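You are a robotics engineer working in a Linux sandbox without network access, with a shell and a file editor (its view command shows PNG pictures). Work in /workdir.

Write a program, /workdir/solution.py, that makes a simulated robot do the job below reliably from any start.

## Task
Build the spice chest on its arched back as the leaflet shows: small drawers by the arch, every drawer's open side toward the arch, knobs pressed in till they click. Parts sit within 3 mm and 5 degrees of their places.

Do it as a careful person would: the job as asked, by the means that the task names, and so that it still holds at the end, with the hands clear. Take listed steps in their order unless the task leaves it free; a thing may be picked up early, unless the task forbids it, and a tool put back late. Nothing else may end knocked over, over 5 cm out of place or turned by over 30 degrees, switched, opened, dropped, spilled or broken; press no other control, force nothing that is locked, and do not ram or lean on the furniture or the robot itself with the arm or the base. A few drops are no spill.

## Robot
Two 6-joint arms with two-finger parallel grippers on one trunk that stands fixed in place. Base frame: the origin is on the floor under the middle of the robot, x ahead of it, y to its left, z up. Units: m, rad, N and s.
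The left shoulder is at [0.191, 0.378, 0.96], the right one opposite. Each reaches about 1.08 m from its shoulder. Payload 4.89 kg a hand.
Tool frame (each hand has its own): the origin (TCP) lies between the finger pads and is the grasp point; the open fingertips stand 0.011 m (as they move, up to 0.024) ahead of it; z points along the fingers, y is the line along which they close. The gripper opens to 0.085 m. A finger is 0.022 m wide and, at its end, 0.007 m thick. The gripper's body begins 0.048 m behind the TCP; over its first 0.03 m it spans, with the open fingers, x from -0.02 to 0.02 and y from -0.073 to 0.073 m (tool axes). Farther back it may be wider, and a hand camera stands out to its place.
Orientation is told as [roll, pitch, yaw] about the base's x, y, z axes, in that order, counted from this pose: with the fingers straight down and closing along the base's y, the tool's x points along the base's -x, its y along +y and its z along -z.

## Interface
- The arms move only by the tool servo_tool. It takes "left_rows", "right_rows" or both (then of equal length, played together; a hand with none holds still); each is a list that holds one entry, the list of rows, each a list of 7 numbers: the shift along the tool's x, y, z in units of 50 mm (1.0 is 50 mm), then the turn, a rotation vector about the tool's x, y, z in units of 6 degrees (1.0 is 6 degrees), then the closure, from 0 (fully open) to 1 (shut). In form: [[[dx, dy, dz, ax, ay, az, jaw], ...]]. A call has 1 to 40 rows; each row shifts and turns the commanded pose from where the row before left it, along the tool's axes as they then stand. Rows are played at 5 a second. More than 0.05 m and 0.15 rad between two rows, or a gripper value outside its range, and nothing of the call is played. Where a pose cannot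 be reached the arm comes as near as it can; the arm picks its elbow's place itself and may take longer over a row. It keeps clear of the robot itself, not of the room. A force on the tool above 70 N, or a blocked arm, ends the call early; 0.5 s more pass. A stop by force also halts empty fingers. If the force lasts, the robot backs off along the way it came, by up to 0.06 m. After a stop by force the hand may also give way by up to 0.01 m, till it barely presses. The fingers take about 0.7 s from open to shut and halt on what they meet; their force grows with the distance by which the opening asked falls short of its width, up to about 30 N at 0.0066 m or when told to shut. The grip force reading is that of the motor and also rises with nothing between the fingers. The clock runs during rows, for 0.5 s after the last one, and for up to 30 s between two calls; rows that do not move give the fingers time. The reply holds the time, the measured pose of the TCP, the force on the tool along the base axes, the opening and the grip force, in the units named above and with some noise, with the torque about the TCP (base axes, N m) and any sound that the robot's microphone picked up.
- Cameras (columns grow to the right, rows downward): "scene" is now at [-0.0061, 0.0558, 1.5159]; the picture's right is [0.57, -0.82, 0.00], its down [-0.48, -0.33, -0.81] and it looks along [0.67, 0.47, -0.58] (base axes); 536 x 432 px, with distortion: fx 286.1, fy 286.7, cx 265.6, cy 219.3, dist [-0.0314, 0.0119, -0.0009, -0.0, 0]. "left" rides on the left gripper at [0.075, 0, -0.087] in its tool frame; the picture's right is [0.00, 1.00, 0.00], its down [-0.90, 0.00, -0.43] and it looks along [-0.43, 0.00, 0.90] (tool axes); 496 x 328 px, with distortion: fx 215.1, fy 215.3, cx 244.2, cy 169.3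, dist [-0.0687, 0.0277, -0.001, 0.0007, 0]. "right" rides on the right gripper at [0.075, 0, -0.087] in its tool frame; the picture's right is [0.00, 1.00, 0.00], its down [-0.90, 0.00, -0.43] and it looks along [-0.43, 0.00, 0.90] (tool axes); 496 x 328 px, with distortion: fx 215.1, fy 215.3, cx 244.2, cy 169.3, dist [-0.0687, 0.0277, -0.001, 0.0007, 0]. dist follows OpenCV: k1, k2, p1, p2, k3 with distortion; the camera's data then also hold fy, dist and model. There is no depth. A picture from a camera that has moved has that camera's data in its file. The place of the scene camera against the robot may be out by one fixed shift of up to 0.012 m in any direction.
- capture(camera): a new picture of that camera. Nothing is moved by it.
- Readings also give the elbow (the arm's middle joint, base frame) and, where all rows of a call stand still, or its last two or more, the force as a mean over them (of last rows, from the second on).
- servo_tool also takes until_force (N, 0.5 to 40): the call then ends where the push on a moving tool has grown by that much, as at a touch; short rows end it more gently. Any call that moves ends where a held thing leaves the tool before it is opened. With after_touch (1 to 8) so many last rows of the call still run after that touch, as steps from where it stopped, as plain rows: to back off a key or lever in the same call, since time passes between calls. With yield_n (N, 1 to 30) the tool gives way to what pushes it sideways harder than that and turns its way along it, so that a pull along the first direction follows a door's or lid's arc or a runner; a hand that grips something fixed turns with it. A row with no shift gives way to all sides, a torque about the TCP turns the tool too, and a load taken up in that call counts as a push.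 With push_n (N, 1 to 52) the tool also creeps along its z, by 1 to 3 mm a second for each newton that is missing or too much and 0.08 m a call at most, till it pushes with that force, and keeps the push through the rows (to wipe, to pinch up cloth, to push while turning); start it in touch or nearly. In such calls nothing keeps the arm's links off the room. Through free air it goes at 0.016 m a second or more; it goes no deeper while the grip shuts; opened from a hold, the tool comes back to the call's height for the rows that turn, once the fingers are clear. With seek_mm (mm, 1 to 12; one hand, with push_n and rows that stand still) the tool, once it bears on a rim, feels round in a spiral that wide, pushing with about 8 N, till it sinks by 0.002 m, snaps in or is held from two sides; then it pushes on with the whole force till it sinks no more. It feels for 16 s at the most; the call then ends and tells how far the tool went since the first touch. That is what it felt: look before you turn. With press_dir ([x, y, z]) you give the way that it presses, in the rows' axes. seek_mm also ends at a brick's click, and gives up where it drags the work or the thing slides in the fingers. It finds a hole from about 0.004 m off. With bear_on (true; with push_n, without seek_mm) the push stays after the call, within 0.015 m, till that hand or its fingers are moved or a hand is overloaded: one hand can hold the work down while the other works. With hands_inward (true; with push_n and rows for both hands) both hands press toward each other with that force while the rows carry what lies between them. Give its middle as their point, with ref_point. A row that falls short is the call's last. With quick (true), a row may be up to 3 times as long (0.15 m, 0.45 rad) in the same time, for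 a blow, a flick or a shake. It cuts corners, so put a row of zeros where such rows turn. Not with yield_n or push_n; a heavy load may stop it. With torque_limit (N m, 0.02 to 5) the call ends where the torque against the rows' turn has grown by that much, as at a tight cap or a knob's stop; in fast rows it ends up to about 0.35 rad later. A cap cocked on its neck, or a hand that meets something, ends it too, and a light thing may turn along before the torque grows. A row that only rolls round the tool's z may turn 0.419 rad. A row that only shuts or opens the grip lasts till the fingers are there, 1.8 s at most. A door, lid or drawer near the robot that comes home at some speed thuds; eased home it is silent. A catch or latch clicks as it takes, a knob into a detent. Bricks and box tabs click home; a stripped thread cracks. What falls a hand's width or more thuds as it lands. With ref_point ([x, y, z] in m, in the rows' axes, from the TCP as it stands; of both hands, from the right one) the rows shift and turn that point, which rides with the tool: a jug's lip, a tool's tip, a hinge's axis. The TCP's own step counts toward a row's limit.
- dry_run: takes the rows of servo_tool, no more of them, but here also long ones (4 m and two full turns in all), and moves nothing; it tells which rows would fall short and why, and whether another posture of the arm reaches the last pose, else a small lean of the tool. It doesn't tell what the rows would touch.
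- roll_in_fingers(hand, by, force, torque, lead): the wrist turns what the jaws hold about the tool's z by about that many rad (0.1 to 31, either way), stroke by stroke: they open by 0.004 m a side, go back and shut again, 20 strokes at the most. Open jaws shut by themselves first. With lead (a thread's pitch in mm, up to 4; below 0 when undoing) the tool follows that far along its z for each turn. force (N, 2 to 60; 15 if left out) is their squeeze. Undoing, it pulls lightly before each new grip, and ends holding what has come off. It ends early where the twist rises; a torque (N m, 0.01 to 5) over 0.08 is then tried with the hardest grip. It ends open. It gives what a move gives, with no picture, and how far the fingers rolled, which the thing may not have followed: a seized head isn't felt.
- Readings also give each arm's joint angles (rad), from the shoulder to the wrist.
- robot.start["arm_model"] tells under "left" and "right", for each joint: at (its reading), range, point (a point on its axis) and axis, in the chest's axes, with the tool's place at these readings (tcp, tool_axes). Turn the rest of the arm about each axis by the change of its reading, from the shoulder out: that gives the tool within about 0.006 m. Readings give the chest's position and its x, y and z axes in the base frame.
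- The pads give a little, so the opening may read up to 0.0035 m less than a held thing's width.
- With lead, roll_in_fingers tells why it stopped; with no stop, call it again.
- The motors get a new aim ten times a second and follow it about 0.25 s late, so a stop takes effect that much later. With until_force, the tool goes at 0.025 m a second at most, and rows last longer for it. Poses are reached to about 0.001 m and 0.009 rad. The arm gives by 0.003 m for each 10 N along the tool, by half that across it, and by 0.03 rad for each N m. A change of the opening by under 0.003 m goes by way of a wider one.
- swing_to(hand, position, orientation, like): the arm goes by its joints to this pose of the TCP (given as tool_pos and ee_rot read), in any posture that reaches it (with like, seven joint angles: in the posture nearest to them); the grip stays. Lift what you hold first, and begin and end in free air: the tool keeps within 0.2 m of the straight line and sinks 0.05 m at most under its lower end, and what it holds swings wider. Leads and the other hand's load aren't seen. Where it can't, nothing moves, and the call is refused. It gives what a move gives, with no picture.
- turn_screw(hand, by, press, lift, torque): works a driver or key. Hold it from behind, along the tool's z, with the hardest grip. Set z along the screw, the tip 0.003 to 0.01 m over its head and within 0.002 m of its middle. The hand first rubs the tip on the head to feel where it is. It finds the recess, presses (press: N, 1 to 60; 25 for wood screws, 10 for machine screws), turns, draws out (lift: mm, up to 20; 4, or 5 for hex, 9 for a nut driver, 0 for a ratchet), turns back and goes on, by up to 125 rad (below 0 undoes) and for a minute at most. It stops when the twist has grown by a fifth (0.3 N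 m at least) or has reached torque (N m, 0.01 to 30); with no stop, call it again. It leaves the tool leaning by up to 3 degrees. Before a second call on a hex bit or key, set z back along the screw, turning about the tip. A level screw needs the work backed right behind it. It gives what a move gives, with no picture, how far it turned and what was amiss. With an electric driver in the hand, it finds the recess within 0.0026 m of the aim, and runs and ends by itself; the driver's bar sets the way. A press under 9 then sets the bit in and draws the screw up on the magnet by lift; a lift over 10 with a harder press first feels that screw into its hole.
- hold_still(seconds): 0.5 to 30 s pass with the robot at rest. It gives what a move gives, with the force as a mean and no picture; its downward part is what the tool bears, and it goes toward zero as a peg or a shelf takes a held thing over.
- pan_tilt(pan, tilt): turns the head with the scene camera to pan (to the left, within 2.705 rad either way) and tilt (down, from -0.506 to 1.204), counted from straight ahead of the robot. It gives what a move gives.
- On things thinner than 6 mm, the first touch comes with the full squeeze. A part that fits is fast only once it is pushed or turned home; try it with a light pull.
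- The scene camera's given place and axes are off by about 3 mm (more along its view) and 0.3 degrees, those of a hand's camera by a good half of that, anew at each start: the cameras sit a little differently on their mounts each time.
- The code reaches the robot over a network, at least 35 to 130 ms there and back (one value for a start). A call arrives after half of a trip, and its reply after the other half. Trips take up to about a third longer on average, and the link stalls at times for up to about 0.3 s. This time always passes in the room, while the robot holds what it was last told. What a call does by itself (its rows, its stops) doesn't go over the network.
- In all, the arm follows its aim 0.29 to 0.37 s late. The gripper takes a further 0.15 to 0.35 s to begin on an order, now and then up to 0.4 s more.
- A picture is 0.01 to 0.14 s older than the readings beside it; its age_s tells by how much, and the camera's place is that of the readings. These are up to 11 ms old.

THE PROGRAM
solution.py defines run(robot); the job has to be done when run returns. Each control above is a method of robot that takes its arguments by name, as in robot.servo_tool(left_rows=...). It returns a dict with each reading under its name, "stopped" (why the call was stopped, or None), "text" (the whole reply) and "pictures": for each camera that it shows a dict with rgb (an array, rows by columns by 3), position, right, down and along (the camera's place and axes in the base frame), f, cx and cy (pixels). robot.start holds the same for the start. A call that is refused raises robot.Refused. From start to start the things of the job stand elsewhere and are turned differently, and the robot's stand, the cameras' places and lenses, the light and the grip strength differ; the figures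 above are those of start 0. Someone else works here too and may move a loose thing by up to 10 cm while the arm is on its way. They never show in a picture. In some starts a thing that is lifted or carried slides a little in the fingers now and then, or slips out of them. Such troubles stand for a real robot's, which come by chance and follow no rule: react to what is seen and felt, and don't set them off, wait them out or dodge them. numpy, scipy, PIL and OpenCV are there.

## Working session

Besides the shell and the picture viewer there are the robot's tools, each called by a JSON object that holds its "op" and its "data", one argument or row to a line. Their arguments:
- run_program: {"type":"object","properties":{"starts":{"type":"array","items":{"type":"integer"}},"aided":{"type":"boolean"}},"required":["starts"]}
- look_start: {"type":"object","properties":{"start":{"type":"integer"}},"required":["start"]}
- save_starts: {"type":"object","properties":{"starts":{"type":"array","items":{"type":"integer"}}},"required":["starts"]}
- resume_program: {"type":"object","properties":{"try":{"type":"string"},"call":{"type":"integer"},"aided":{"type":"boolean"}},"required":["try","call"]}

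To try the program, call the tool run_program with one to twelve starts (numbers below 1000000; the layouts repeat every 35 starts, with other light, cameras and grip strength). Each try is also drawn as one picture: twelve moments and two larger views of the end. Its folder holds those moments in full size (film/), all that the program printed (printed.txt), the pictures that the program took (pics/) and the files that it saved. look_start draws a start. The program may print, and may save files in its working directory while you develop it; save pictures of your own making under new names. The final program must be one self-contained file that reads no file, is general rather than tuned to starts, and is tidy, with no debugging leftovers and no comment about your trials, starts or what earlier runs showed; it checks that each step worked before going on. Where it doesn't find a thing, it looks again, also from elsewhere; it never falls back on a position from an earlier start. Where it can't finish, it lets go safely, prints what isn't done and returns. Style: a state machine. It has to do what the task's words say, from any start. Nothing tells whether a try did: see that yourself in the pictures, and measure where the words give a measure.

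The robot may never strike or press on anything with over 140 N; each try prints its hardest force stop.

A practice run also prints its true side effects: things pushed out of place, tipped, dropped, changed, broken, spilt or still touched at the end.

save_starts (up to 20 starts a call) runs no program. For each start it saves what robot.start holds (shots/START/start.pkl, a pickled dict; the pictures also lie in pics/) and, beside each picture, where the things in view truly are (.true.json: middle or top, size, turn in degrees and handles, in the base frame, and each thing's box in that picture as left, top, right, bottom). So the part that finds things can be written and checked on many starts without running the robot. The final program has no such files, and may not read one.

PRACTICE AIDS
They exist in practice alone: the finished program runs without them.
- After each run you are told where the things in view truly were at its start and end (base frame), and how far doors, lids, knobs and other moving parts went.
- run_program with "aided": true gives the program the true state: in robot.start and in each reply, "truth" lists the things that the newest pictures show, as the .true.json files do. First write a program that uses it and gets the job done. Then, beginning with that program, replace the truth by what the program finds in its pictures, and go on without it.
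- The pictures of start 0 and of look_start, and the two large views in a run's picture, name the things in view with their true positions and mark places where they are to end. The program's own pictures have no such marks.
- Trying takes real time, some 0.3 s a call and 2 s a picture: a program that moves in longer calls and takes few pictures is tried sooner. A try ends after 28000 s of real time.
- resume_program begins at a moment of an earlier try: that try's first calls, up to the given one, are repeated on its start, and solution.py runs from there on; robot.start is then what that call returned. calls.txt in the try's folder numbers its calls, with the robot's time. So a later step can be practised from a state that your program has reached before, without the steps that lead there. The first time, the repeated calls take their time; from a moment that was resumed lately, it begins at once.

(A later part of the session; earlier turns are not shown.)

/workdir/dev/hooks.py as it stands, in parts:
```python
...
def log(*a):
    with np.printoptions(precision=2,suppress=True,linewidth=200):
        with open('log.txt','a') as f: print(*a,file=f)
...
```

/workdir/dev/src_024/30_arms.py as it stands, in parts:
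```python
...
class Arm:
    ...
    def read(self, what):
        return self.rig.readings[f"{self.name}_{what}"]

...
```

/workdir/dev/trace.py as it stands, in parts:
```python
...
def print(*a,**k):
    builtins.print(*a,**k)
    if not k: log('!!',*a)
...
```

View /workdir/v/a.png

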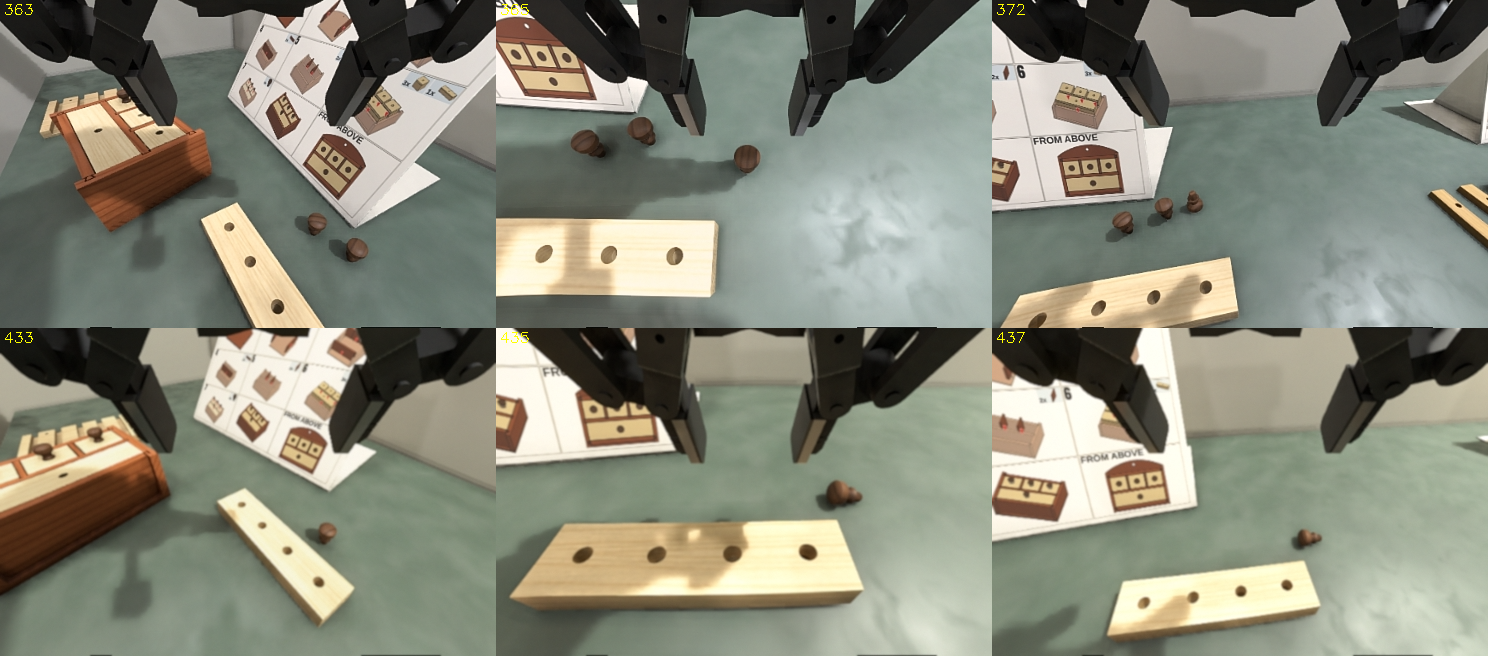

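{"op": "run_program", "data": {
  "starts": [35,41,43,44,46,49,51,53,56,57,58,59],
  "aided": true
}}

```text
start 35: the program ran to its end; ended at 856 s after 468 calls; force stops 0; side effects: none; picture: runs/025_start35/film.png
truly, at the start (base frame, m): arched chest back middle [0.61, 0.476, 0.75], turned 50.0 degrees; chest side middle [0.349, 0.578, 0.781], turned -135.0 degrees; chest side middle [0.38, 0.61, 0.781], turned -135.0 degrees; plain dovetailed board middle [0.412, 0.641, 0.781], turned -45.0 degrees; grooved dovetailed board middle [0.444, 0.673, 0.781], turned -45.0 degrees; chest shelf board middle [0.476, 0.705, 0.781], turned -45.0 degrees; chest divider middle [0.476, 0.769, 0.781], turned 45.0 degrees; chest divider middle [0.54, 0.705, 0.781], turned 45.0 degrees; wide spice drawer middle [0.771, 0.153, 0.775], turned 116.0 degrees; small spice drawer middle [0.682, 0.311, 0.775], turned 74.0 degrees; small spice drawer middle [0.786, 0.293, 0.775], turned 126.0 degrees; small spice drawer middle [0.938, 0.171, 0.775], turned -26.0 degrees; walnut drawer knob middle [0.863, 0.466, 0.755], turned -72.0 degrees; walnut drawer knob middle [0.835, 0.317, 0.748], turned -45.0 degrees; walnut drawer knob middle [0.933, 0.359, 0.755], turned 51.0 degrees; walnut drawer knob middle [0.979, 0.262, 0.755], turned -82.0 degrees
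truly, at the end (base frame, m): arched chest back middle [0.611, 0.475, 0.75], turned 50.0 degrees; chest side middle [0.559, 0.388, 0.784], turned 50.0 degrees; chest side middle [0.688, 0.541, 0.784], turned -130.0 degrees; plain dovetailed board middle [0.671, 0.424, 0.784], turned -130.0 degrees; grooved dovetailed board middle [0.576, 0.504, 0.784], turned 50.0 degrees; chest shelf board middle [0.623, 0.464, 0.784], turned 50.0 degrees; chest divider middle [0.578, 0.459, 0.784], turned 50.0 degrees; chest divider middle [0.621, 0.508, 0.784], turned 50.0 degrees; wide spice drawer middle [0.647, 0.443, 0.784], turned 50.0 degrees; small spice drawer middle [0.558, 0.434, 0.784], turned 50.0 degrees; small spice drawer middle [0.643, 0.534, 0.784], turned 50.0 degrees; small spice drawer middle [0.6, 0.483, 0.784], turned 50.0 degrees; walnut drawer knob middle [0.6, 0.483, 0.824], turned -75.0 degrees; walnut drawer knob middle [0.647, 0.443, 0.824], turned -73.0 degrees; walnut drawer knob middle [0.643, 0.534, 0.824], turned 57.0 degrees; walnut drawer knob middle [0.558, 0.434, 0.824], turned -54.0 degrees
The spice chest is built.

start 41: the program ran to its end; ended at 790 s after 443 calls; force stops 0; side effects: none; picture: runs/025_start41/film.png
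truly, at the start (base frame, m): arched chest back middle [0.752, -0.041, 0.75], turned -103.0 degrees; chest side middle [0.655, 0.212, 0.781], turned -180.0 degrees; chest side middle [0.7, 0.212, 0.781], turned -180.0 degrees; plain dovetailed board middle [0.745, 0.212, 0.781], turned -90.0 degrees; grooved dovetailed board middle [0.79, 0.212, 0.781], turned -90.0 degrees; chest shelf board middle [0.835, 0.212, 0.781], turned -90.0 degrees; chest divider middle [0.88, 0.257, 0.781], turned 0.0 degrees; chest divider middle [0.88, 0.167, 0.781], turned 0.0 degrees; wide spice drawer middle [0.655, -0.287, 0.775], turned -98.0 degrees; small spice drawer middle [0.743, -0.214, 0.775], turned -95.0 degrees; small spice drawer middle [0.741, -0.328, 0.775], turned 82.0 degrees; small spice drawer middle [0.736, -0.478, 0.775], turned 20.0 degrees; walnut drawer knob middle [0.912, -0.21, 0.755], turned -114.0 degrees; walnut drawer knob middle [0.807, -0.276, 0.748], turned 113.0 degrees; walnut drawer knob middle [0.965, -0.346, 0.755], turned 39.0 degrees; walnut drawer knob middle [0.924, -0.441, 0.755], turned -42.0 degrees
truly, at the end (base frame, m): arched chest back middle [0.752, -0.042, 0.75], turned -103.0 degrees; chest side middle [0.712, -0.136, 0.784], turned 77.0 degrees; chest side middle [0.757, 0.059, 0.784], turned -103.0 degrees; plain dovetailed board middle [0.674, -0.024, 0.784], turned -103.0 degrees; grooved dovetailed board middle [0.795, -0.053, 0.784], turned -103.0 degrees; chest shelf board middle [0.735, -0.039, 0.784], turned -103.0 degrees; chest divider middle [0.757, -0.077, 0.784], turned 77.0 degrees; chest divider middle [0.772, -0.013, 0.784], turned -103.0 degrees; wide spice drawer middle [0.706, -0.032, 0.784], turned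 -103.0 degrees; small spice drawer middle [0.765, -0.044, 0.784], turned -103.0 degrees; small spice drawer middle [0.751, -0.108, 0.784], turned -103.0 degrees; small spice drawer middle [0.779, 0.018, 0.784], turned -103.0 degrees; walnut drawer knob middle [0.751, -0.108, 0.824], turned -105.0 degrees; walnut drawer knob middle [0.779, 0.018, 0.824], turned 44.0 degrees; walnut drawer knob middle [0.706, -0.032, 0.824], turned 48.0 degrees; walnut drawer knob middle [0.765, -0.044, 0.824], turned -32.0 degrees
The spice chest is built.

start 43: the program ran to its end; ended at 854 s after 472 calls; force stops 0; side effects: none; picture: runs/025_start43/film.png
truly, at the start (base frame, m): arched chest back middle [0.828, 0.04, 0.75], turned -99.0 degrees; chest side middle [0.705, 0.312, 0.781], turned -180.0 degrees; chest side middle [0.75, 0.312, 0.781], turned -180.0 degrees; plain dovetailed board middle [0.795, 0.312, 0.781], turned -90.0 degrees; grooved dovetailed board middle [0.84, 0.312, 0.781], turned -90.0 degrees; chest shelf board middle [0.885, 0.312, 0.781], turned -90.0 degrees; chest divider middle [0.93, 0.357, 0.781], turned 0.0 degrees; chest divider middle [0.93, 0.267, 0.781], turned 0.0 degrees; wide spice drawer middle [0.698, -0.242, 0.775], turned -87.0 degrees; small spice drawer middle [0.8, -0.137, 0.775], turned -121.0 degrees; small spice drawer middle [0.783, -0.24, 0.775], turned -103.0 degrees; small spice drawer middle [0.824, -0.352, 0.775], turned -129.0 degrees; walnut drawer knob middle [1.004, -0.173, 0.755], turned -115.0 degrees; walnut drawer knob middle [0.895, -0.172, 0.767], turned -85.0 degrees; walnut drawer knob middle [0.947, -0.208, 0.748], turned -103.0 degrees; walnut drawer knob middle [0.952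, -0.285, 0.755], turned 167.0 degrees
truly, at the end (base frame, m): arched chest back middle [0.783, 0.056, 0.75], turned -99.0 degrees; chest side middle [0.749, -0.04, 0.784], turned 81.0 degrees; chest side middle [0.782, 0.157, 0.784], turned -99.0 degrees; plain dovetailed board middle [0.704, 0.068, 0.784], turned -99.0 degrees; grooved dovetailed board middle [0.827, 0.048, 0.784], turned -99.0 degrees; chest shelf board middle [0.765, 0.058, 0.784], turned -99.0 degrees; chest divider middle [0.801, 0.085, 0.784], turned -99.0 degrees; chest divider middle [0.79, 0.021, 0.784], turned 80.0 degrees; wide spice drawer middle [0.735, 0.064, 0.784], turned -100.0 degrees; small spice drawer middle [0.806, 0.118, 0.784], turned -100.0 degrees; small spice drawer middle [0.795, 0.054, 0.784], turned -99.0 degrees; small spice drawer middle [0.785, -0.011, 0.784], turned -100.0 degrees; walnut drawer knob middle [0.795, 0.054, 0.824], turned -125.0 degrees; walnut drawer knob middle [0.806, 0.118, 0.824], turned -94.0 degrees; walnut drawer knob middle [0.735, 0.064, 0.824], turned -155.0 degrees; walnut drawer knob middle [0.785, -0.011, 0.824], turned 157.0 degrees
pick: the small drawer is no longer where it was
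The spice chest is built.

start 44: the program ran to its end; ended at 835 s after 454 calls; force stops 0; side effects: none; picture: runs/025_start44/film.png
truly, at the start (base frame, m): arched chest back middle [0.832, -0.044, 0.75], turned -104.0 degrees; chest side middle [0.655, 0.212, 0.781], turned -180.0 degrees; chest side middle [0.7, 0.212, 0.781], turned -180.0 degrees; plain dovetailed board middle [0.745, 0.212, 0.781], turned -90.0 degrees; grooved dovetailed board middle [0.79, 0.212, 0.781], turned -90.0 degrees; chest shelf board middle [0.835, 0.212, 0.781], turned -90.0 degrees; chest divider middle [0.88, 0.257, 0.781], turned 0.0 degrees; chest divider middle [0.88, 0.167, 0.781], turned 0.0 degrees; wide spice drawer middle [0.662, -0.259, 0.775], turned -88.0 degrees; small spice drawer middle [0.824, -0.259, 0.775], turned -75.0 degrees; small spice drawer middle [0.765, -0.353, 0.775], turned 169.0 degrees; small spice drawer middle [0.703, -0.459, 0.775], turned 151.0 degrees; walnut drawer knob middle [0.896, -0.241, 0.767], turned -86.0 degrees; walnut drawer knob middle [0.94, -0.289, 0.755], turned 164.0 degrees; walnut drawer knob middle [0.857, -0.321, 0.748], turned 159.0 degrees; walnut drawer knob middle [0.9, -0.46, 0.755], turned -150.0 degrees
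truly, at the end (base frame, m): arched chest back middle [0.743, -0.045, 0.75], turned -105.0 degrees; chest side middle [0.7, -0.137, 0.784], turned 75.0 degrees; chest side middle [0.752, 0.057, 0.784], turned -105.0 degrees; plain dovetailed board middle [0.666, -0.024, 0.784], turned -105.0 degrees; grooved dovetailed board middle [0.786, -0.056, 0.784], turned -105.0 degrees; chest shelf board middle [0.726, -0.04, 0.784], turned -105.0 degrees; chest divider middle [0.765, -0.016, 0.784], turned -106.0 degrees; chest divider middle [0.747, -0.079, 0.784], turned 75.0 degrees; wide spice drawer middle [0.697, -0.032, 0.784], turned -105.0 degrees; small spice drawer middle [0.756, -0.047, 0.784], turned -106.0 degrees; small spice drawer middle [0.739, -0.111, 0.784], turned -105.0 degrees; small spice drawer middle [0.773, 0.016, 0.784], turned -105.0 degrees; walnut drawer knob middle [0.739, -0.111, 0.824], turned -78.0 degrees; walnut drawer knob middle [0.697, -0.032, 0.824], turned 172.0 degrees; walnut drawer knob middle [0.773, 0.016, 0.824], turned 118.0 degrees; walnut drawer knob middle [0.756, -0.047, 0.824], turned -141.0 degrees
pick: the fingers met something on their way to the wide drawer
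The spice chest is built.

start 46: the program ran to its end; ended at 811 s after 458 calls; force stops 0; side effects: none; picture: runs/025_start46/film.png
truly, at the start (base frame, m): arched chest back middle [0.83, 0.011, 0.75], turned -72.0 degrees; chest side middle [0.655, 0.262, 0.781], turned -180.0 degrees; chest side middle [0.7, 0.262, 0.781], turned -180.0 degrees; plain dovetailed board middle [0.745, 0.262, 0.781], turned -90.0 degrees; grooved dovetailed board middle [0.79, 0.262, 0.781], turned -90.0 degrees; chest shelf board middle [0.835, 0.262, 0.781], turned -90.0 degrees; chest divider middle [0.88, 0.307, 0.781], turned 0.0 degrees; chest divider middle [0.88, 0.217, 0.781], turned 0.0 degrees; wide spice drawer middle [0.646, -0.266, 0.775], turned -95.0 degrees; small spice drawer middle [0.632, -0.119, 0.775], turned -87.0 degrees; small spice drawer middle [0.739, -0.231, 0.775], turned 106.0 degrees; small spice drawer middle [0.744, -0.347, 0.775], turned 174.0 degrees; walnut drawer knob middle [0.932, -0.18, 0.755], turned -148.0 degrees; walnut drawer knob middle [0.838, -0.195, 0.755], turned -96.0 degrees; walnut drawer knob middle [0.818, -0.271, 0.755], turned -87.0 degrees; walnut drawer knob middle [0.912, -0.391, 0.755], turned 52.0 degrees
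truly, at the end (base frame, m): arched chest back middle [0.755, -0.004, 0.75], turned -72.0 degrees; chest side middle [0.77, -0.104, 0.784], turned 108.0 degrees; chest side middle [0.708, 0.086, 0.784], turned -72.0 degrees; plain dovetailed board middle [0.68, -0.029, 0.784], turned -72.0 degrees; grooved dovetailed board middle [0.799, 0.01, 0.784], turned -72.0 degrees; chest shelf board middle [0.74, -0.009, 0.784], turned -72.0 degrees; chest divider middle [0.758, 0.032, 0.784], turned -72.0 degrees; chest divider middle [0.779, -0.031, 0.784], turned 108.0 degrees; wide spice drawer middle [0.712, -0.019, 0.784], turned -72.0 degrees; small spice drawer middle [0.748, 0.063, 0.784], turned -72.0 degrees; small spice drawer middle [0.769, 0.001, 0.784], turned -71.0 degrees; small spice drawer middle [0.789, -0.062, 0.784], turned -72.0 degrees; walnut drawer knob middle [0.712, -0.019, 0.824], turned -150.0 degrees; walnut drawer knob middle [0.789, -0.062, 0.824], turned -102.0 degrees; walnut drawer knob middle [0.748, 0.063, 0.824], turned -90.0 degrees; walnut drawer knob middle [0.769, 0.001, 0.824], turned 49.0 degrees
carry: the right arm stopped on its way: stopped in row 17 (right hand): the held thing left the tool; the commanded pose is now the measured one
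The spice chest is built.

start 49: the program ran to its end; ended at 862 s after 495 calls; force stops 0; side effects: none; picture: runs/025_start49/film.png
truly, at the start (base frame, m): arched chest back middle [0.787, 0.048, 0.75], turned 179.0 degrees; chest side middle [0.655, 0.262, 0.781], turned -180.0 degrees; chest side middle [0.7, 0.262, 0.781], turned -180.0 degrees; plain dovetailed board middle [0.745, 0.262, 0.781], turned -90.0 degrees; grooved dovetailed board middle [0.79, 0.262, 0.781], turned -90.0 degrees; chest shelf board middle [0.835, 0.262, 0.781], turned -90.0 degrees; chest divider middle [0.88, 0.307, 0.781], turned 0.0 degrees; chest divider middle [0.88, 0.217, 0.781], turned 0.0 degrees; wide spice drawer middle [0.652, -0.319, 0.775], turned -104.0 degrees; small spice drawer middle [0.65, -0.117, 0.775], turned -67.0 degrees; small spice drawer middle [0.778, -0.191, 0.775], turned 90.0 degrees; small spice drawer middle [0.753, -0.377, 0.775], turned -161.0 degrees; walnut drawer knob middle [0.887, -0.134, 0.755], turned 149.0 degrees; walnut drawer knob middle [0.884, -0.24, 0.748], turned 112.0 degrees; walnut drawer knob middle [0.891, -0.321, 0.748], turned 20.0 degrees; walnut drawer knob middle [0.928, -0.33, 0.755], turned -17.0 degrees
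truly, at the end (base frame, m): arched chest back middle [0.756, 0.033, 0.75], turned 178.0 degrees; chest side middle [0.657, 0.053, 0.784], turned -2.0 degrees; chest side middle [0.857, 0.046, 0.784], turned 178.0 degrees; plain dovetailed board middle [0.758, 0.112, 0.784], turned 178.0 degrees; grooved dovetailed board middle [0.754, -0.013, 0.784], turned 178.0 degrees; chest shelf board middle [0.757, 0.05, 0.784], turned 178.0 degrees; chest divider middle [0.788, 0.018, 0.784], turned -2.0 degrees; chest divider middle [0.723, 0.02, 0.784], turned 178.0 degrees; wide spice drawer middle [0.758, 0.08, 0.784], turned 178.0 degrees; small spice drawer middle [0.821, 0.018, 0.784], turned 178.0 degrees; small spice drawer middle [0.755, 0.019, 0.784], turned 178.0 degrees; small spice drawer middle [0.69, 0.021, 0.784], turned 179.0 degrees; walnut drawer knob middle [0.821, 0.018, 0.824], turned 147.0 degrees; walnut drawer knob middle [0.758, 0.08, 0.824], turned 52.0 degrees; walnut drawer knob middle [0.755, 0.019, 0.824], turned 77.0 degrees; walnut drawer knob middle [0.69, 0.021, 0.824], turned -19.0 degrees
pick: the knob is no longer where it was
The spice chest is built.

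start 51: the program ran to its end; ended at 781 s after 450 calls; force stops 0; side effects: none; picture: runs/025_start51/film.png
truly, at the start (base frame, m): arched chest back middle [0.799, 0.009, 0.75], turned -78.0 degrees; chest side middle [0.655, 0.262, 0.781], turned -180.0 degrees; chest side middle [0.7, 0.262, 0.781], turned -180.0 degrees; plain dovetailed board middle [0.745, 0.262, 0.781], turned -90.0 degrees; grooved dovetailed board middle [0.79, 0.262, 0.781], turned -90.0 degrees; chest shelf board middle [0.835, 0.262, 0.781], turned -90.0 degrees; chest divider middle [0.88, 0.307, 0.781], turned 0.0 degrees; chest divider middle [0.88, 0.217, 0.781], turned 0.0 degrees; wide spice drawer middle [0.656, -0.288, 0.775], turned -103.0 degrees; small spice drawer middle [0.758, -0.161, 0.775], turned -92.0 degrees; small spice drawer middle [0.76, -0.267, 0.775], turned -22.0 degrees; small spice drawer middle [0.816, -0.389, 0.775], turned -100.0 degrees; walnut drawer knob middle [0.943, -0.124, 0.755], turned 97.0 degrees; walnut drawer knob middle [0.895, -0.205, 0.755], turned 26.0 degrees; walnut drawer knob middle [0.915, -0.277, 0.755], turned 82.0 degrees; walnut drawer knob middle [0.958, -0.331, 0.755], turned -90.0 degrees
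truly, at the end (base frame, m): arched chest back middle [0.71, 0.008, 0.75], turned -78.0 degrees; chest side middle [0.714, -0.093, 0.784], turned 102.0 degrees; chest side middle [0.671, 0.102, 0.784], turned -78.0 degrees; plain dovetailed board middle [0.632, -0.009, 0.784], turned 102.0 degrees; grooved dovetailed board middle [0.754, 0.018, 0.784], turned -78.0 degrees; chest shelf board middle [0.692, 0.005, 0.784], turned -78.0 degrees; chest divider middle [0.715, 0.043, 0.784], turned -78.0 degrees; chest divider middle [0.729, -0.021, 0.784], turned 102.0 degrees; wide spice drawer middle [0.663, -0.003, 0.784], turned -78.0 degrees; small spice drawer middle [0.71, 0.074, 0.784], turned -78.0 degrees; small spice drawer middle [0.737, -0.052, 0.784], turned -78.0 degrees; small spice drawer middle [0.723, 0.011, 0.784], turned -77.0 degrees; walnut drawer knob middle [0.723, 0.011, 0.824], turned 88.0 degrees; walnut drawer knob middle [0.71, 0.074, 0.824], turned 17.0 degrees; walnut drawer knob middle [0.737, -0.052, 0.824], turned 71.0 degrees; walnut drawer knob middle [0.663, -0.003, 0.824], turned -100.0 degrees
The spice chest is built.

start 53: the program ran to its end; ended at 861 s after 496 calls; force stops 0; side effects: none; picture: runs/025_start53/film.png
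truly, at the start (base frame, m): arched chest back middle [0.808, 0.07, 0.75], turned 3.0 degrees; chest side middle [0.655, 0.362, 0.781], turned -180.0 degrees; chest side middle [0.7, 0.362, 0.781], turned -180.0 degrees; plain dovetailed board middle [0.745, 0.362, 0.781], turned -90.0 degrees; grooved dovetailed board middle [0.79, 0.362, 0.781], turned -90.0 degrees; chest shelf board middle [0.835, 0.362, 0.781], turned -90.0 degrees; chest divider middle [0.88, 0.407, 0.781], turned 0.0 degrees; chest divider middle [0.88, 0.317, 0.781], turned 0.0 degrees; wide spice drawer middle [0.654, -0.168, 0.775], turned -93.0 degrees; small spice drawer middle [0.76, -0.087, 0.775], turned -83.0 degrees; small spice drawer middle [0.762, -0.17, 0.775], turned 84.0 degrees; small spice drawer middle [0.757, -0.287, 0.775], turned -108.0 degrees; walnut drawer knob middle [0.936, -0.077, 0.755], turned -80.0 degrees; walnut drawer knob middle [0.889, -0.121, 0.755], turned 11.0 degrees; walnut drawer knob middle [0.902, -0.172, 0.755], turned -9.0 degrees; walnut drawer knob middle [0.883, -0.24, 0.748], turned -77.0 degrees
truly, at the end (base frame, m): arched chest back middle [0.762, 0.068, 0.75], turned 3.0 degrees; chest side middle [0.863, 0.056, 0.784], turned -177.0 degrees; chest side middle [0.663, 0.047, 0.784], turned 2.0 degrees; plain dovetailed board middle [0.766, -0.011, 0.784], turned -177.0 degrees; grooved dovetailed board middle [0.76, 0.113, 0.784], turned 3.0 degrees; chest shelf board middle [0.763, 0.051, 0.784], turned 3.0 degrees; chest divider middle [0.729, 0.08, 0.784], turned -177.0 degrees; chest divider middle [0.794, 0.083, 0.784], turned 3.0 degrees; wide spice drawer middle [0.763, 0.021, 0.784], turned 2.0 degrees; small spice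 drawer middle [0.827, 0.085, 0.784], turned 2.0 degrees; small spice drawer middle [0.762, 0.082, 0.784], turned 3.0 degrees; small spice drawer middle [0.697, 0.078, 0.784], turned 3.0 degrees; walnut drawer knob middle [0.763, 0.021, 0.824], turned -76.0 degrees; walnut drawer knob middle [0.827, 0.085, 0.824], turned 13.0 degrees; walnut drawer knob middle [0.762, 0.082, 0.824], turned -8.0 degrees; walnut drawer knob middle [0.697, 0.078, 0.824], turned -34.0 degrees
The spice chest is built.

start 56: the program ran to its end; ended at 824 s after 458 calls; force stops 0; side effects: none; picture: runs/025_start56/film.png
truly, at the start (base frame, m): arched chest back middle [0.771, 0.043, 0.75], turned -170.0 degrees; chest side middle [0.655, 0.312, 0.781], turned -180.0 degrees; chest side middle [0.7, 0.312, 0.781], turned -180.0 degrees; plain dovetailed board middle [0.745, 0.312, 0.781], turned -90.0 degrees; grooved dovetailed board middle [0.79, 0.312, 0.781], turned -90.0 degrees; chest shelf board middle [0.835, 0.312, 0.781], turned -90.0 degrees; chest divider middle [0.88, 0.357, 0.781], turned 0.0 degrees; chest divider middle [0.88, 0.267, 0.781], turned 0.0 degrees; wide spice drawer middle [0.642, -0.234, 0.775], turned -90.0 degrees; small spice drawer middle [0.722, -0.117, 0.775], turned -92.0 degrees; small spice drawer middle [0.751, -0.215, 0.775], turned 63.0 degrees; small spice drawer middle [0.901, -0.393, 0.775], turned -3.0 degrees; walnut drawer knob middle [0.938, -0.143, 0.755], turned -1.0 degrees; walnut drawer knob middle [0.848, -0.177, 0.767], turned -88.0 degrees; walnut drawer knob middle [0.914, -0.264, 0.755], turned -149.0 degrees; walnut drawer knob middle [0.945, -0.304, 0.755], turned -22.0 degrees
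truly, at the end (base frame, m): arched chest back middle [0.772, 0.043, 0.75], turned -170.0 degrees; chest side middle [0.671, 0.043, 0.784], turned 10.0 degrees; chest side middle [0.868, 0.077, 0.784], turned -170.0 degrees; plain dovetailed board middle [0.759, 0.121, 0.784], turned 10.0 degrees; grooved dovetailed board middle [0.779, -0.001, 0.784], turned -170.0 degrees; chest shelf board middle [0.769, 0.06, 0.784], turned -170.0 degrees; chest divider middle [0.806, 0.035, 0.784], turned -170.0 degrees; chest divider middle [0.742, 0.024, 0.784], turned 10.0 degrees; wide spice drawer middle [0.765, 0.09, 0.784], turned -170.0 degrees; small spice drawer middle [0.839, 0.041, 0.784], turned -170.0 degrees; small spice drawer middle [0.71, 0.018, 0.784], turned -170.0 degrees; small spice drawer middle [0.774, 0.029, 0.784], turned -170.0 degrees; walnut drawer knob middle [0.774, 0.029, 0.824], turned 8.0 degrees; walnut drawer knob middle [0.839, 0.041, 0.824], turned -77.0 degrees; walnut drawer knob middle [0.71, 0.018, 0.824], turned -139.0 degrees; walnut drawer knob middle [0.765, 0.09, 0.824], turned -14.0 degrees
The spice chest is built.

start 57: the program ran to its end; ended at 871 s after 515 calls; force stops 0; side effects: none; picture: runs/025_start57/film.png
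truly, at the start (base frame, m): arched chest back middle [0.807, 0.055, 0.75], turned 68.0 degrees; chest side middle [0.655, 0.312, 0.781], turned -180.0 degrees; chest side middle [0.7, 0.312, 0.781], turned -180.0 degrees; plain dovetailed board middle [0.745, 0.312, 0.781], turned -90.0 degrees; grooved dovetailed board middle [0.79, 0.312, 0.781], turned -90.0 degrees; chest shelf board middle [0.835, 0.312, 0.781], turned -90.0 degrees; chest divider middle [0.88, 0.357, 0.781], turned 0.0 degrees; chest divider middle [0.88, 0.267, 0.781], turned 0.0 degrees; wide spice drawer middle [0.632, -0.184, 0.775], turned -89.0 degrees; small spice drawer middle [0.712, -0.138, 0.775], turned -77.0 degrees; small spice drawer middle [0.761, -0.245, 0.775], turned 82.0 degrees; small spice drawer middle [0.737, -0.416, 0.775], turned -18.0 degrees; walnut drawer knob middle [0.949, -0.151, 0.755], turned 14.0 degrees; walnut drawer knob middle [0.887, -0.166, 0.755], turned -84.0 degrees; walnut drawer knob middle [0.84, -0.225, 0.767], turned -98.0 degrees; walnut drawer knob middle [0.91, -0.292, 0.755], turned 137.0 degrees
truly, at the end (base frame, m): arched chest back middle [0.749, 0.054, 0.75], turned 68.0 degrees; chest side middle [0.802, 0.141, 0.784], turned -112.0 degrees; chest side middle [0.728, -0.045, 0.784], turned 68.0 degrees; plain dovetailed board middle [0.823, 0.025, 0.784], turned -112.0 degrees; grooved dovetailed board middle [0.707, 0.072, 0.784], turned 68.0 degrees; chest shelf board middle [0.765, 0.048, 0.784], turned 68.0 degrees; chest divider middle [0.725, 0.029, 0.784], turned -112.0 degrees; chest divider middle [0.75, 0.09, 0.784], turned 68.0 degrees; wide spice drawer middle [0.794, 0.037, 0.784], turned 68.0 degrees; small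 spice drawer middle [0.713, 0.0, 0.784], turned 68.0 degrees; small spice drawer middle [0.737, 0.06, 0.784], turned 68.0 degrees; small spice drawer middle [0.761, 0.121, 0.784], turned 68.0 degrees; walnut drawer knob middle [0.794, 0.037, 0.824], turned 13.0 degrees; walnut drawer knob middle [0.761, 0.121, 0.824], turned -85.0 degrees; walnut drawer knob middle [0.713, 0.0, 0.824], turned -99.0 degrees; walnut drawer knob middle [0.737, 0.06, 0.824], turned 139.0 degrees
The spice chest is built.

start 58: the program ran to its end; ended at 824 s after 482 calls; force stops 0; side effects: none; picture: runs/025_start58/film.png
truly, at the start (base frame, m): arched chest back middle [0.874, 0.014, 0.75], turned -30.0 degrees; chest side middle [0.705, 0.262, 0.781], turned -180.0 degrees; chest side middle [0.75, 0.262, 0.781], turned -180.0 degrees; plain dovetailed board middle [0.795, 0.262, 0.781], turned -90.0 degrees; grooved dovetailed board middle [0.84, 0.262, 0.781], turned -90.0 degrees; chest shelf board middle [0.885, 0.262, 0.781], turned -90.0 degrees; chest divider middle [0.93, 0.307, 0.781], turned 0.0 degrees; chest divider middle [0.93, 0.217, 0.781], turned 0.0 degrees; wide spice drawer middle [0.706, -0.283, 0.775], turned -93.0 degrees; small spice drawer middle [0.804, -0.178, 0.775], turned -99.0 degrees; small spice drawer middle [0.828, -0.293, 0.775], turned -142.0 degrees; small spice drawer middle [0.822, -0.425, 0.775], turned 155.0 degrees; walnut drawer knob middle [0.987, -0.178, 0.755], turned -165.0 degrees; walnut drawer knob middle [0.859, -0.207, 0.748], turned 94.0 degrees; walnut drawer knob middle [0.98, -0.263, 0.755], turned 155.0 degrees; walnut drawer knob middle [0.956, -0.31, 0.755], turned 43.0 degrees
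truly, at the end (base frame, m): arched chest back middle [0.785, 0.009, 0.75], turned -30.0 degrees; chest side middle [0.863, -0.056, 0.784], turned 150.0 degrees; chest side middle [0.69, 0.045, 0.784], turned -30.0 degrees; plain dovetailed board middle [0.745, -0.059, 0.784], turned 150.0 degrees; grooved dovetailed board middle [0.809, 0.048, 0.784], turned -30.0 degrees; chest shelf board middle [0.777, -0.005, 0.784], turned -30.0 degrees; chest divider middle [0.821, 0.004, 0.784], turned -30.0 degrees; chest divider middle [0.765, 0.037, 0.784], turned 150.0 degrees; wide spice drawer middle [0.762, -0.032, 0.784], turned -30.0 degrees; small spice drawer middle [0.737, 0.053, 0.784], turned -30.0 degrees; small spice drawer middle [0.793, 0.021, 0.784], turned -30.0 degrees; small spice drawer middle [0.848, -0.012, 0.784], turned -30.0 degrees; walnut drawer knob middle [0.762, -0.032, 0.824], turned -173.0 degrees; walnut drawer knob middle [0.737, 0.053, 0.824], turned 48.0 degrees; walnut drawer knob middle [0.793, 0.021, 0.824], turned 146.0 degrees; walnut drawer knob middle [0.848, -0.012, 0.824], turned 34.0 degrees
The spice chest is built.

start 59: the program ran to its end; ended at 755 s after 424 calls; force stops 0; side effects: none; picture: runs/025_start59/film.png
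truly, at the start (base frame, m): arched chest back middle [0.793, -0.031, 0.75], turned -99.0 degrees; chest side middle [0.655, 0.212, 0.781], turned -180.0 degrees; chest side middle [0.7, 0.212, 0.781], turned -180.0 degrees; plain dovetailed board middle [0.745, 0.212, 0.781], turned -90.0 degrees; grooved dovetailed board middle [0.79, 0.212, 0.781], turned -90.0 degrees; chest shelf board middle [0.835, 0.212, 0.781], turned -90.0 degrees; chest divider middle [0.88, 0.257, 0.781], turned 0.0 degrees; chest divider middle [0.88, 0.167, 0.781], turned 0.0 degrees; wide spice drawer middle [0.66, -0.373, 0.775], turned -109.0 degrees; small spice drawer middle [0.651, -0.216, 0.775], turned -72.0 degrees; small spice drawer middle [0.774, -0.341, 0.775], turned -73.0 degrees; small spice drawer middle [0.811, -0.469, 0.775], turned -160.0 degrees; walnut drawer knob middle [0.816, -0.277, 0.755], turned -134.0 degrees; walnut drawer knob middle [0.936, -0.293, 0.755], turned 30.0 degrees; walnut drawer knob middle [0.89, -0.34, 0.755], turned 152.0 degrees; walnut drawer knob middle [0.907, -0.393, 0.755], turned 118.0 degrees
truly, at the end (base frame, m): arched chest back middle [0.749, -0.046, 0.75], turned -99.0 degrees; chest side middle [0.716, -0.142, 0.784], turned 81.0 degrees; chest side middle [0.748, 0.056, 0.784], turned -99.0 degrees; plain dovetailed board middle [0.67, -0.034, 0.784], turned -99.0 degrees; grooved dovetailed board middle [0.793, -0.053, 0.784], turned -99.0 degrees; chest shelf board middle [0.732, -0.043, 0.784], turned -99.0 degrees; chest divider middle [0.767, -0.016, 0.784], turned -99.0 degrees; chest divider middle [0.757, -0.08, 0.784], turned 81.0 degrees; wide spice drawer middle [0.702, -0.038, 0.784], turned -99.0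 degrees; small spice drawer middle [0.773, 0.016, 0.784], turned -100.0 degrees; small spice drawer middle [0.752, -0.112, 0.784], turned -99.0 degrees; small spice drawer middle [0.762, -0.048, 0.784], turned -99.0 degrees; walnut drawer knob middle [0.773, 0.016, 0.824], turned -144.0 degrees; walnut drawer knob middle [0.702, -0.038, 0.824], turned 22.0 degrees; walnut drawer knob middle [0.752, -0.112, 0.824], turned 141.0 degrees; walnut drawer knob middle [0.762, -0.048, 0.824], turned 109.0 degrees
The spice chest is built.
```

```bash
cd /workdir; for s in 44; do echo "=== $s"; grep -B6 -A18 '^!! pick' runs/025_start$s/log.txt | cut -c1-220; done; for s in 43 46 49; do echo "=== $s"; grep -v '^  #' runs/025_start$s/log.txt | grep -v orient | grep -B2 -A8 -m1 '^!!' | grep -v -E '>> (choose|dispatch|select)' | cut -c1-150; done; for f in runs/02[45]*; do echo $f $(grep -o -E '^>> (recover|set_down|hand_over|press|inspect|survey|draw_near)' $f/log.txt | cut -c4- | sort | uniq -c | tr -s ' \n' ' '); done
```

```text
=== 44
>> make_room side cpu19
>> pick side cpu19
  #37 t76.4 r129 Rx20 [0.6615,-0.2591,0.8706] [0.002,0.002,-1.524] F[-0.2,-1.0,-0.2] w0.0684   
  #38 capture right
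  #39 t77.9 r132 Rx3 [0.662,-0.259,0.8401] [-0.007,0.002,-1.532] F[1.1,-0.1,0.0] w0.0682   
  #40 t79.8 r133 Rx5 [0.6624,-0.2591,0.8263] [-0.004,0.001,-1.533] F[-0.4,0.0,2.4] w0.0684 {'until_force': 8} stopped in row 5 (right hand): the force on the tool changed by as much as was asked; the commanded pose now l
!! pick: the fingers met something on their way to the wide drawer
>> recover side cpu20
  #41 t81.5 r134 Rx2 [0.6622,-0.2591,0.8261] [-0.002,0.001,-1.533] F[0.18,-0.1,0.6] w0.0812   
  #42 t83.5 r136 Rx6 [0.6621,-0.259,0.8801] [-0.002,0.001,-1.533] F[0.4,0.2,0.6] w0.0819   
>> choose side cpu20
>> survey side cpu20
  #43 t86.9 r138 Rx13 [0.6112,-0.2567,0.9279] [-0.004,-0.431,-0.033] F[-0.6,-0.1,0.5] w0.085   
  #44 capture right
  #45 t89.2 r141 Rx7 [0.6647,-0.2572,0.9351] [-0.002,-0.079,0.656] F[0.4,-0.2,-0.3] w0.085   
  #46 capture right
  #47 t91.5 r143 Rx7 [0.6514,-0.3093,0.928] [0.005,-0.431,1.361] F[-0.1,-0.1,-0.6] w0.085   
  #48 capture right
   found wide drawer (622.3 -176.5 774.6) yaw 92.35 tilt 0.12
   orient flip False [   0.   -309.73 -319.08   -1.02] (622.3 -176.5 774.6) yaw 92.35 tilt 0.12
>> choose side cpu21
>> make_room side cpu21
>> pick side cpu22
  #49 t99.0 r151 Rx23 [0.6212,-0.1772,0.8705] [0.0,0.002,-1.525] F[0.6,0.7,-0.1] w0.0684   
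  #50 capture right
=== 43
>> pick small drawer cpu27
!! pick: the small drawer is no longer where it was
>> recover small drawer cpu27
>> survey small drawer cpu27
   found small drawer (831.1 -272.8 774.3) yaw 78.76 tilt 0.02
   found knob (1004.6 -172.5 754.5) yaw 0.47 tilt 0.00
>> pick small drawer cpu28
=== 46
>> carry small drawer cpu24
!! carry: the right arm stopped on its way: stopped in row 17 (right hand): the held thing left the tool; the commanded pose is now the measured one
>> recover small drawer cpu24
>> survey small drawer cpu24
   found small drawer (753.1 -179.3 774.6) yaw 161.41 tilt 0.06
   found knob (818.2 -271.4 754.8) yaw -0.45 tilt 0.01
>> pick small drawer cpu26
=== 49
>> pick knob cpu34
!! pick: the knob is no longer where it was
>> recover knob cpu35
>> survey knob cpu35
   found knob (891.2 -321.4 747.7) yaw 73.30 tilt 76.00
   found knob (884.4 -240.2 747.7) yaw 132.69 tilt 76.00
>> pick knob cpu36
runs/024_start32 1 draw_near 1 inspect 2 survey
runs/024_start36 1 draw_near 1 inspect 1 recover 1 set_down 2 survey
runs/024_start37 1 draw_near 2 inspect 1 press 2 recover 1 set_down 4 survey
runs/024_start38 1 draw_near 1 inspect 1 recover 1 set_down 2 survey
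runs/024_start39 1 draw_near 1 inspect 1 recover 1 set_down 2 survey
runs/024_start40 1 draw_near 1 inspect 4 recover 3 survey
runs/024_start48 1 draw_near 1 inspect 1 set_down 2 survey
runs/024_start50 2 inspect 1 press 2 recover 1 set_down 4 survey
runs/024_start52 1 draw_near 1 inspect 1 recover 1 set_down 4 survey
runs/024_start54 1 draw_near 2 inspect 1 press 1 set_down 2 survey
runs/024_start60 1 inspect 2 survey
runs/024_start64 1 draw_near 1 inspect 1 set_down 3 survey
runs/025_start35 1 inspect 2 set_down 3 survey
runs/025_start41 1 inspect 2 survey
runs/025_start43 1 draw_near 1 inspect 1 recover 1 set_down 4 survey
runs/025_start44 1 draw_near 1 inspect 1 recover 1 set_down 3 survey
runs/025_start46 1 draw_near 1 inspect 1 recover 2 survey
runs/025_start49 1 draw_near 1 inspect 1 recover 1 set_down 3 survey
runs/025_start51 1 draw_near 2 inspect 1 press 2 survey
runs/025_start53 1 draw_near 1 inspect 1 survey
runs/025_start56 1 inspect 2 recover 2 survey
runs/025_start57 1 draw_near 1 inspect 1 recover 2 survey
runs/025_start58 2 draw_near 1 inspect 1 survey
runs/025_start59 1 draw_near 1 inspect 1 survey
```

```bash
cd /workdir && for s in 024_start37 024_start50 024_start54 025_start51; do echo "=== $s"; python3 - <<E
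import re
L=open('runs/$s/log.txt').read().split('\n')
i=[k for k,l in enumerate(L) if l.startswith('>> press')][0]
j=[k for k,l in enumerate(L[:i]) if l.startswith('>> enter')][-1]
k=[k for k,l in enumerate(L[:i]) if l.startswith('>> inspect')][-1]
for l in L[j:k]+L[i:i+6]:
    if not l.startswith('  #') or 'until' in l: print(re.sub(r'stopped in row.*?now l','STOP',l)[:200])
E
done; for s in 53 57; do grep -v '^  #' runs/025_start$s/log.txt | awk '/>> enter/{n=0;s=$3$4} /^   h /{n++} />> slide/{printf "%s:%d ",s,n}'; echo; done
```

```text
=== 024_start37
>> enter divider cpu25
  #227 t408.6 r614 Lx11 [0.7932,-0.0187,0.8746] [0.007,0.0,0.251] F[0.3,0.2,-0.2] w0.0078 {'until_force': 4}  
   h [1.0 0.6 61.7]mm [3 0 0]mrad 
>> slide_home divider cpu25
  #228 t415.9 r628 Lx32 [0.793,-0.0192,0.8142] [0.007,-0.002,0.251] F[0.6,0.1,0.6] w0.0078 {'until_force': 5} STOP 
   h [0.8 0.2 1.3]mm [3 -2 0]mrad *
  #229 t417.6 r631 Lx7 [0.793,-0.0192,0.8142] [0.007,-0.002,0.251] F[0.3,-0.2,1.2] w0.0078 {'until_force': 7} STOPi 
   h [0.8 0.2 1.3]mm [3 -2 0]mrad *
>> check small drawer cpu25
   sits divider 5.3 [-1.1 0.3 5.3]mm [2 -0 2]mrad sup 0.65 143 chest 0.81
>> choose small drawer cpu26
>> press small drawer cpu27
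  #244 t445.0 r659 Rx15 [0.7907,-0.0192,0.8428] [-0.003,0.002,0.498] F[-0.5,-0.3,-0.7] w0.0 {'until_force': 12} stopped in row 12 (right hand): the force on the tool changed by as much as was asked; t
=== 024_start50
>> enter divider cpu28
  #187 t342.8 r531 Lx12 [0.8074,0.094,0.876] [-0.007,0.009,0.204] F[0.8,0.2,0.0] w0.0078 {'until_force': 4}  
   h [0.2 -0.7 63.1]mm [-1 -1 1]mrad 
>> slide_home divider cpu28
  #188 t349.9 r545 Lx33 [0.8068,0.0938,0.8144] [-0.007,0.007,0.204] F[1.1,0.5,0.8] w0.0078 {'until_force': 5} STOP 
   h [-0.4 -0.8 1.5]mm [-1 -3 1]mrad *
  #189 t351.8 r549 Lx7 [0.8068,0.0937,0.8144] [-0.005,0.007,0.204] F[-0.6,0.1,1.1] w0.0078 {'until_force': 7} STOPi 
   h [-0.4 -0.8 1.5]mm [1 -3 1]mrad *
>> check divider cpu28
   sits divider 4.9 [-1.5 -0.5 4.9]mm [5 -0 -2]mrad sup 0.67 145 chest 0.86
>> choose divider cpu28
>> press divider cpu30
  #203 t376.0 r577 Lx15 [0.8075,0.0941,0.8427] [0.0,0.0,-0.412] F[0.0,-0.6,0.8] w0.0 {'until_force': 12} STOP 
=== 024_start54
>> enter plain dovetailed board cpu20
  #136 t230.4 r337 Lx12 [0.7775,-0.016,0.876] [-0.005,0.0,0.077] F[-0.1,0.4,0.0] w0.0119 {'until_force': 2.5}  
   h [-1.6 -0.1 61.6]mm [-1 -5 -0]mrad 
   at [-0.2 0.4 60.8]mm [1 -2 5]mrad slid [-0.8 0.3 -0.4]mm [7 -3 -0]mrad chest (772.5 45.5 748.8) yaw 4.14 ti sup 0.87 252 0.80 821
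>> slide_home plain dovetailed board cpu20
  #139 t232.4 r342 Lx32 [0.7778,-0.0166,0.8722] [-0.007,0.0,0.077] F[0.6,0.6,-1.2] w0.0119 {'until_force': 3.5} STOPi 
   h [0.1 -0.3 57.0]mm [-1 -2 5]mrad *
  #140 t234.6 r346 Lx30 [0.7783,-0.016,0.8622] [-0.007,0.002,0.077] F[-0.3,-0.5,-1.3] w0.0119 {'until_force': 5.0} STOPi 
   h [0.6 0.3 47.0]mm [-1 -0 5]mrad *
>> check grooved dovetailed board cpu20
   sits plain do -0.6 [-0.4 -0.1 -0.9]mm [0 3 5]mrad sup 0.81 348 chest 0.88
>> choose grooved dovetailed board cpu21
>> press grooved dovetailed board cpu22
  #155 t261.0 r384 Rx14 [0.8499,-0.0082,0.8428] [0.002,-0.003,0.48] F[0.7,0.7,1.4] w0.0002 {'until_force': 12} stopped in row 13 (right hand): the force on the tool changed by as much as was asked; th
=== 025_start51
>> enter divider cpu22
  #220 t380.2 r522 Lx12 [0.7288,-0.0212,0.8741] [0.003,0.003,0.216] F[0.9,0.1,0.3] w0.0079 {'until_force': 4}  
   h [-0.1 -0.5 61.5]mm [-3 1 2]mrad 
>> slide_home divider cpu22
  #221 t387.2 r534 Lx32 [0.7286,-0.0212,0.8142] [0.003,0.003,0.216] F[0.0,-0.4,0.5] w0.0079 {'until_force': 5} STOP 
   h [0.1 -0.5 1.6]mm [-3 1 2]mrad *
  #222 t389.1 r538 Lx7 [0.7285,-0.0213,0.8142] [0.003,0.002,0.216] F[-0.1,0.5,0.2] w0.0079 {'until_force': 7} STOPi 
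   h [0.2 -0.4 1.6]mm [-3 2 2]mrad *
>> check small drawer cpu22
   sits divider 4.3 [1.8 -0.5 4.3]mm [-7 -0 6]mrad sup 0.65 148 chest 0.84
>> choose small drawer cpu22
>> press small drawer cpu24
  #237 t416.2 r566 Rx15 [0.7288,-0.0222,0.8428] [0.002,-0.001,0.541] F[0.2,1.4,1.7] w0.0 {'until_force': 12} stopped in row 13 (right hand): the force on the tool changed by as much as was asked; the 
sidecpu23:1 sidecpu24:3 plaindovetailed:2 grooveddovetailed:1 shelfcpu29:1 dividercpu31:1 dividercpu32:1 smalldrawer:1 smalldrawer:1 smalldrawer:1 widedrawer:1 knobcpu38:1 knobcpu39:1 knobcpu40:1 knobcpu42:1 
sidecpu19:1 sidecpu20:5 plaindovetailed:3 grooveddovetailed:1 shelfcpu26:1 dividercpu27:2 dividercpu28:1 smalldrawer:1 smalldrawer:1 smalldrawer:1 widedrawer:1 knobcpu35:1 knobcpu37:1 knobcpu38:1 knobcpu40:1 
```

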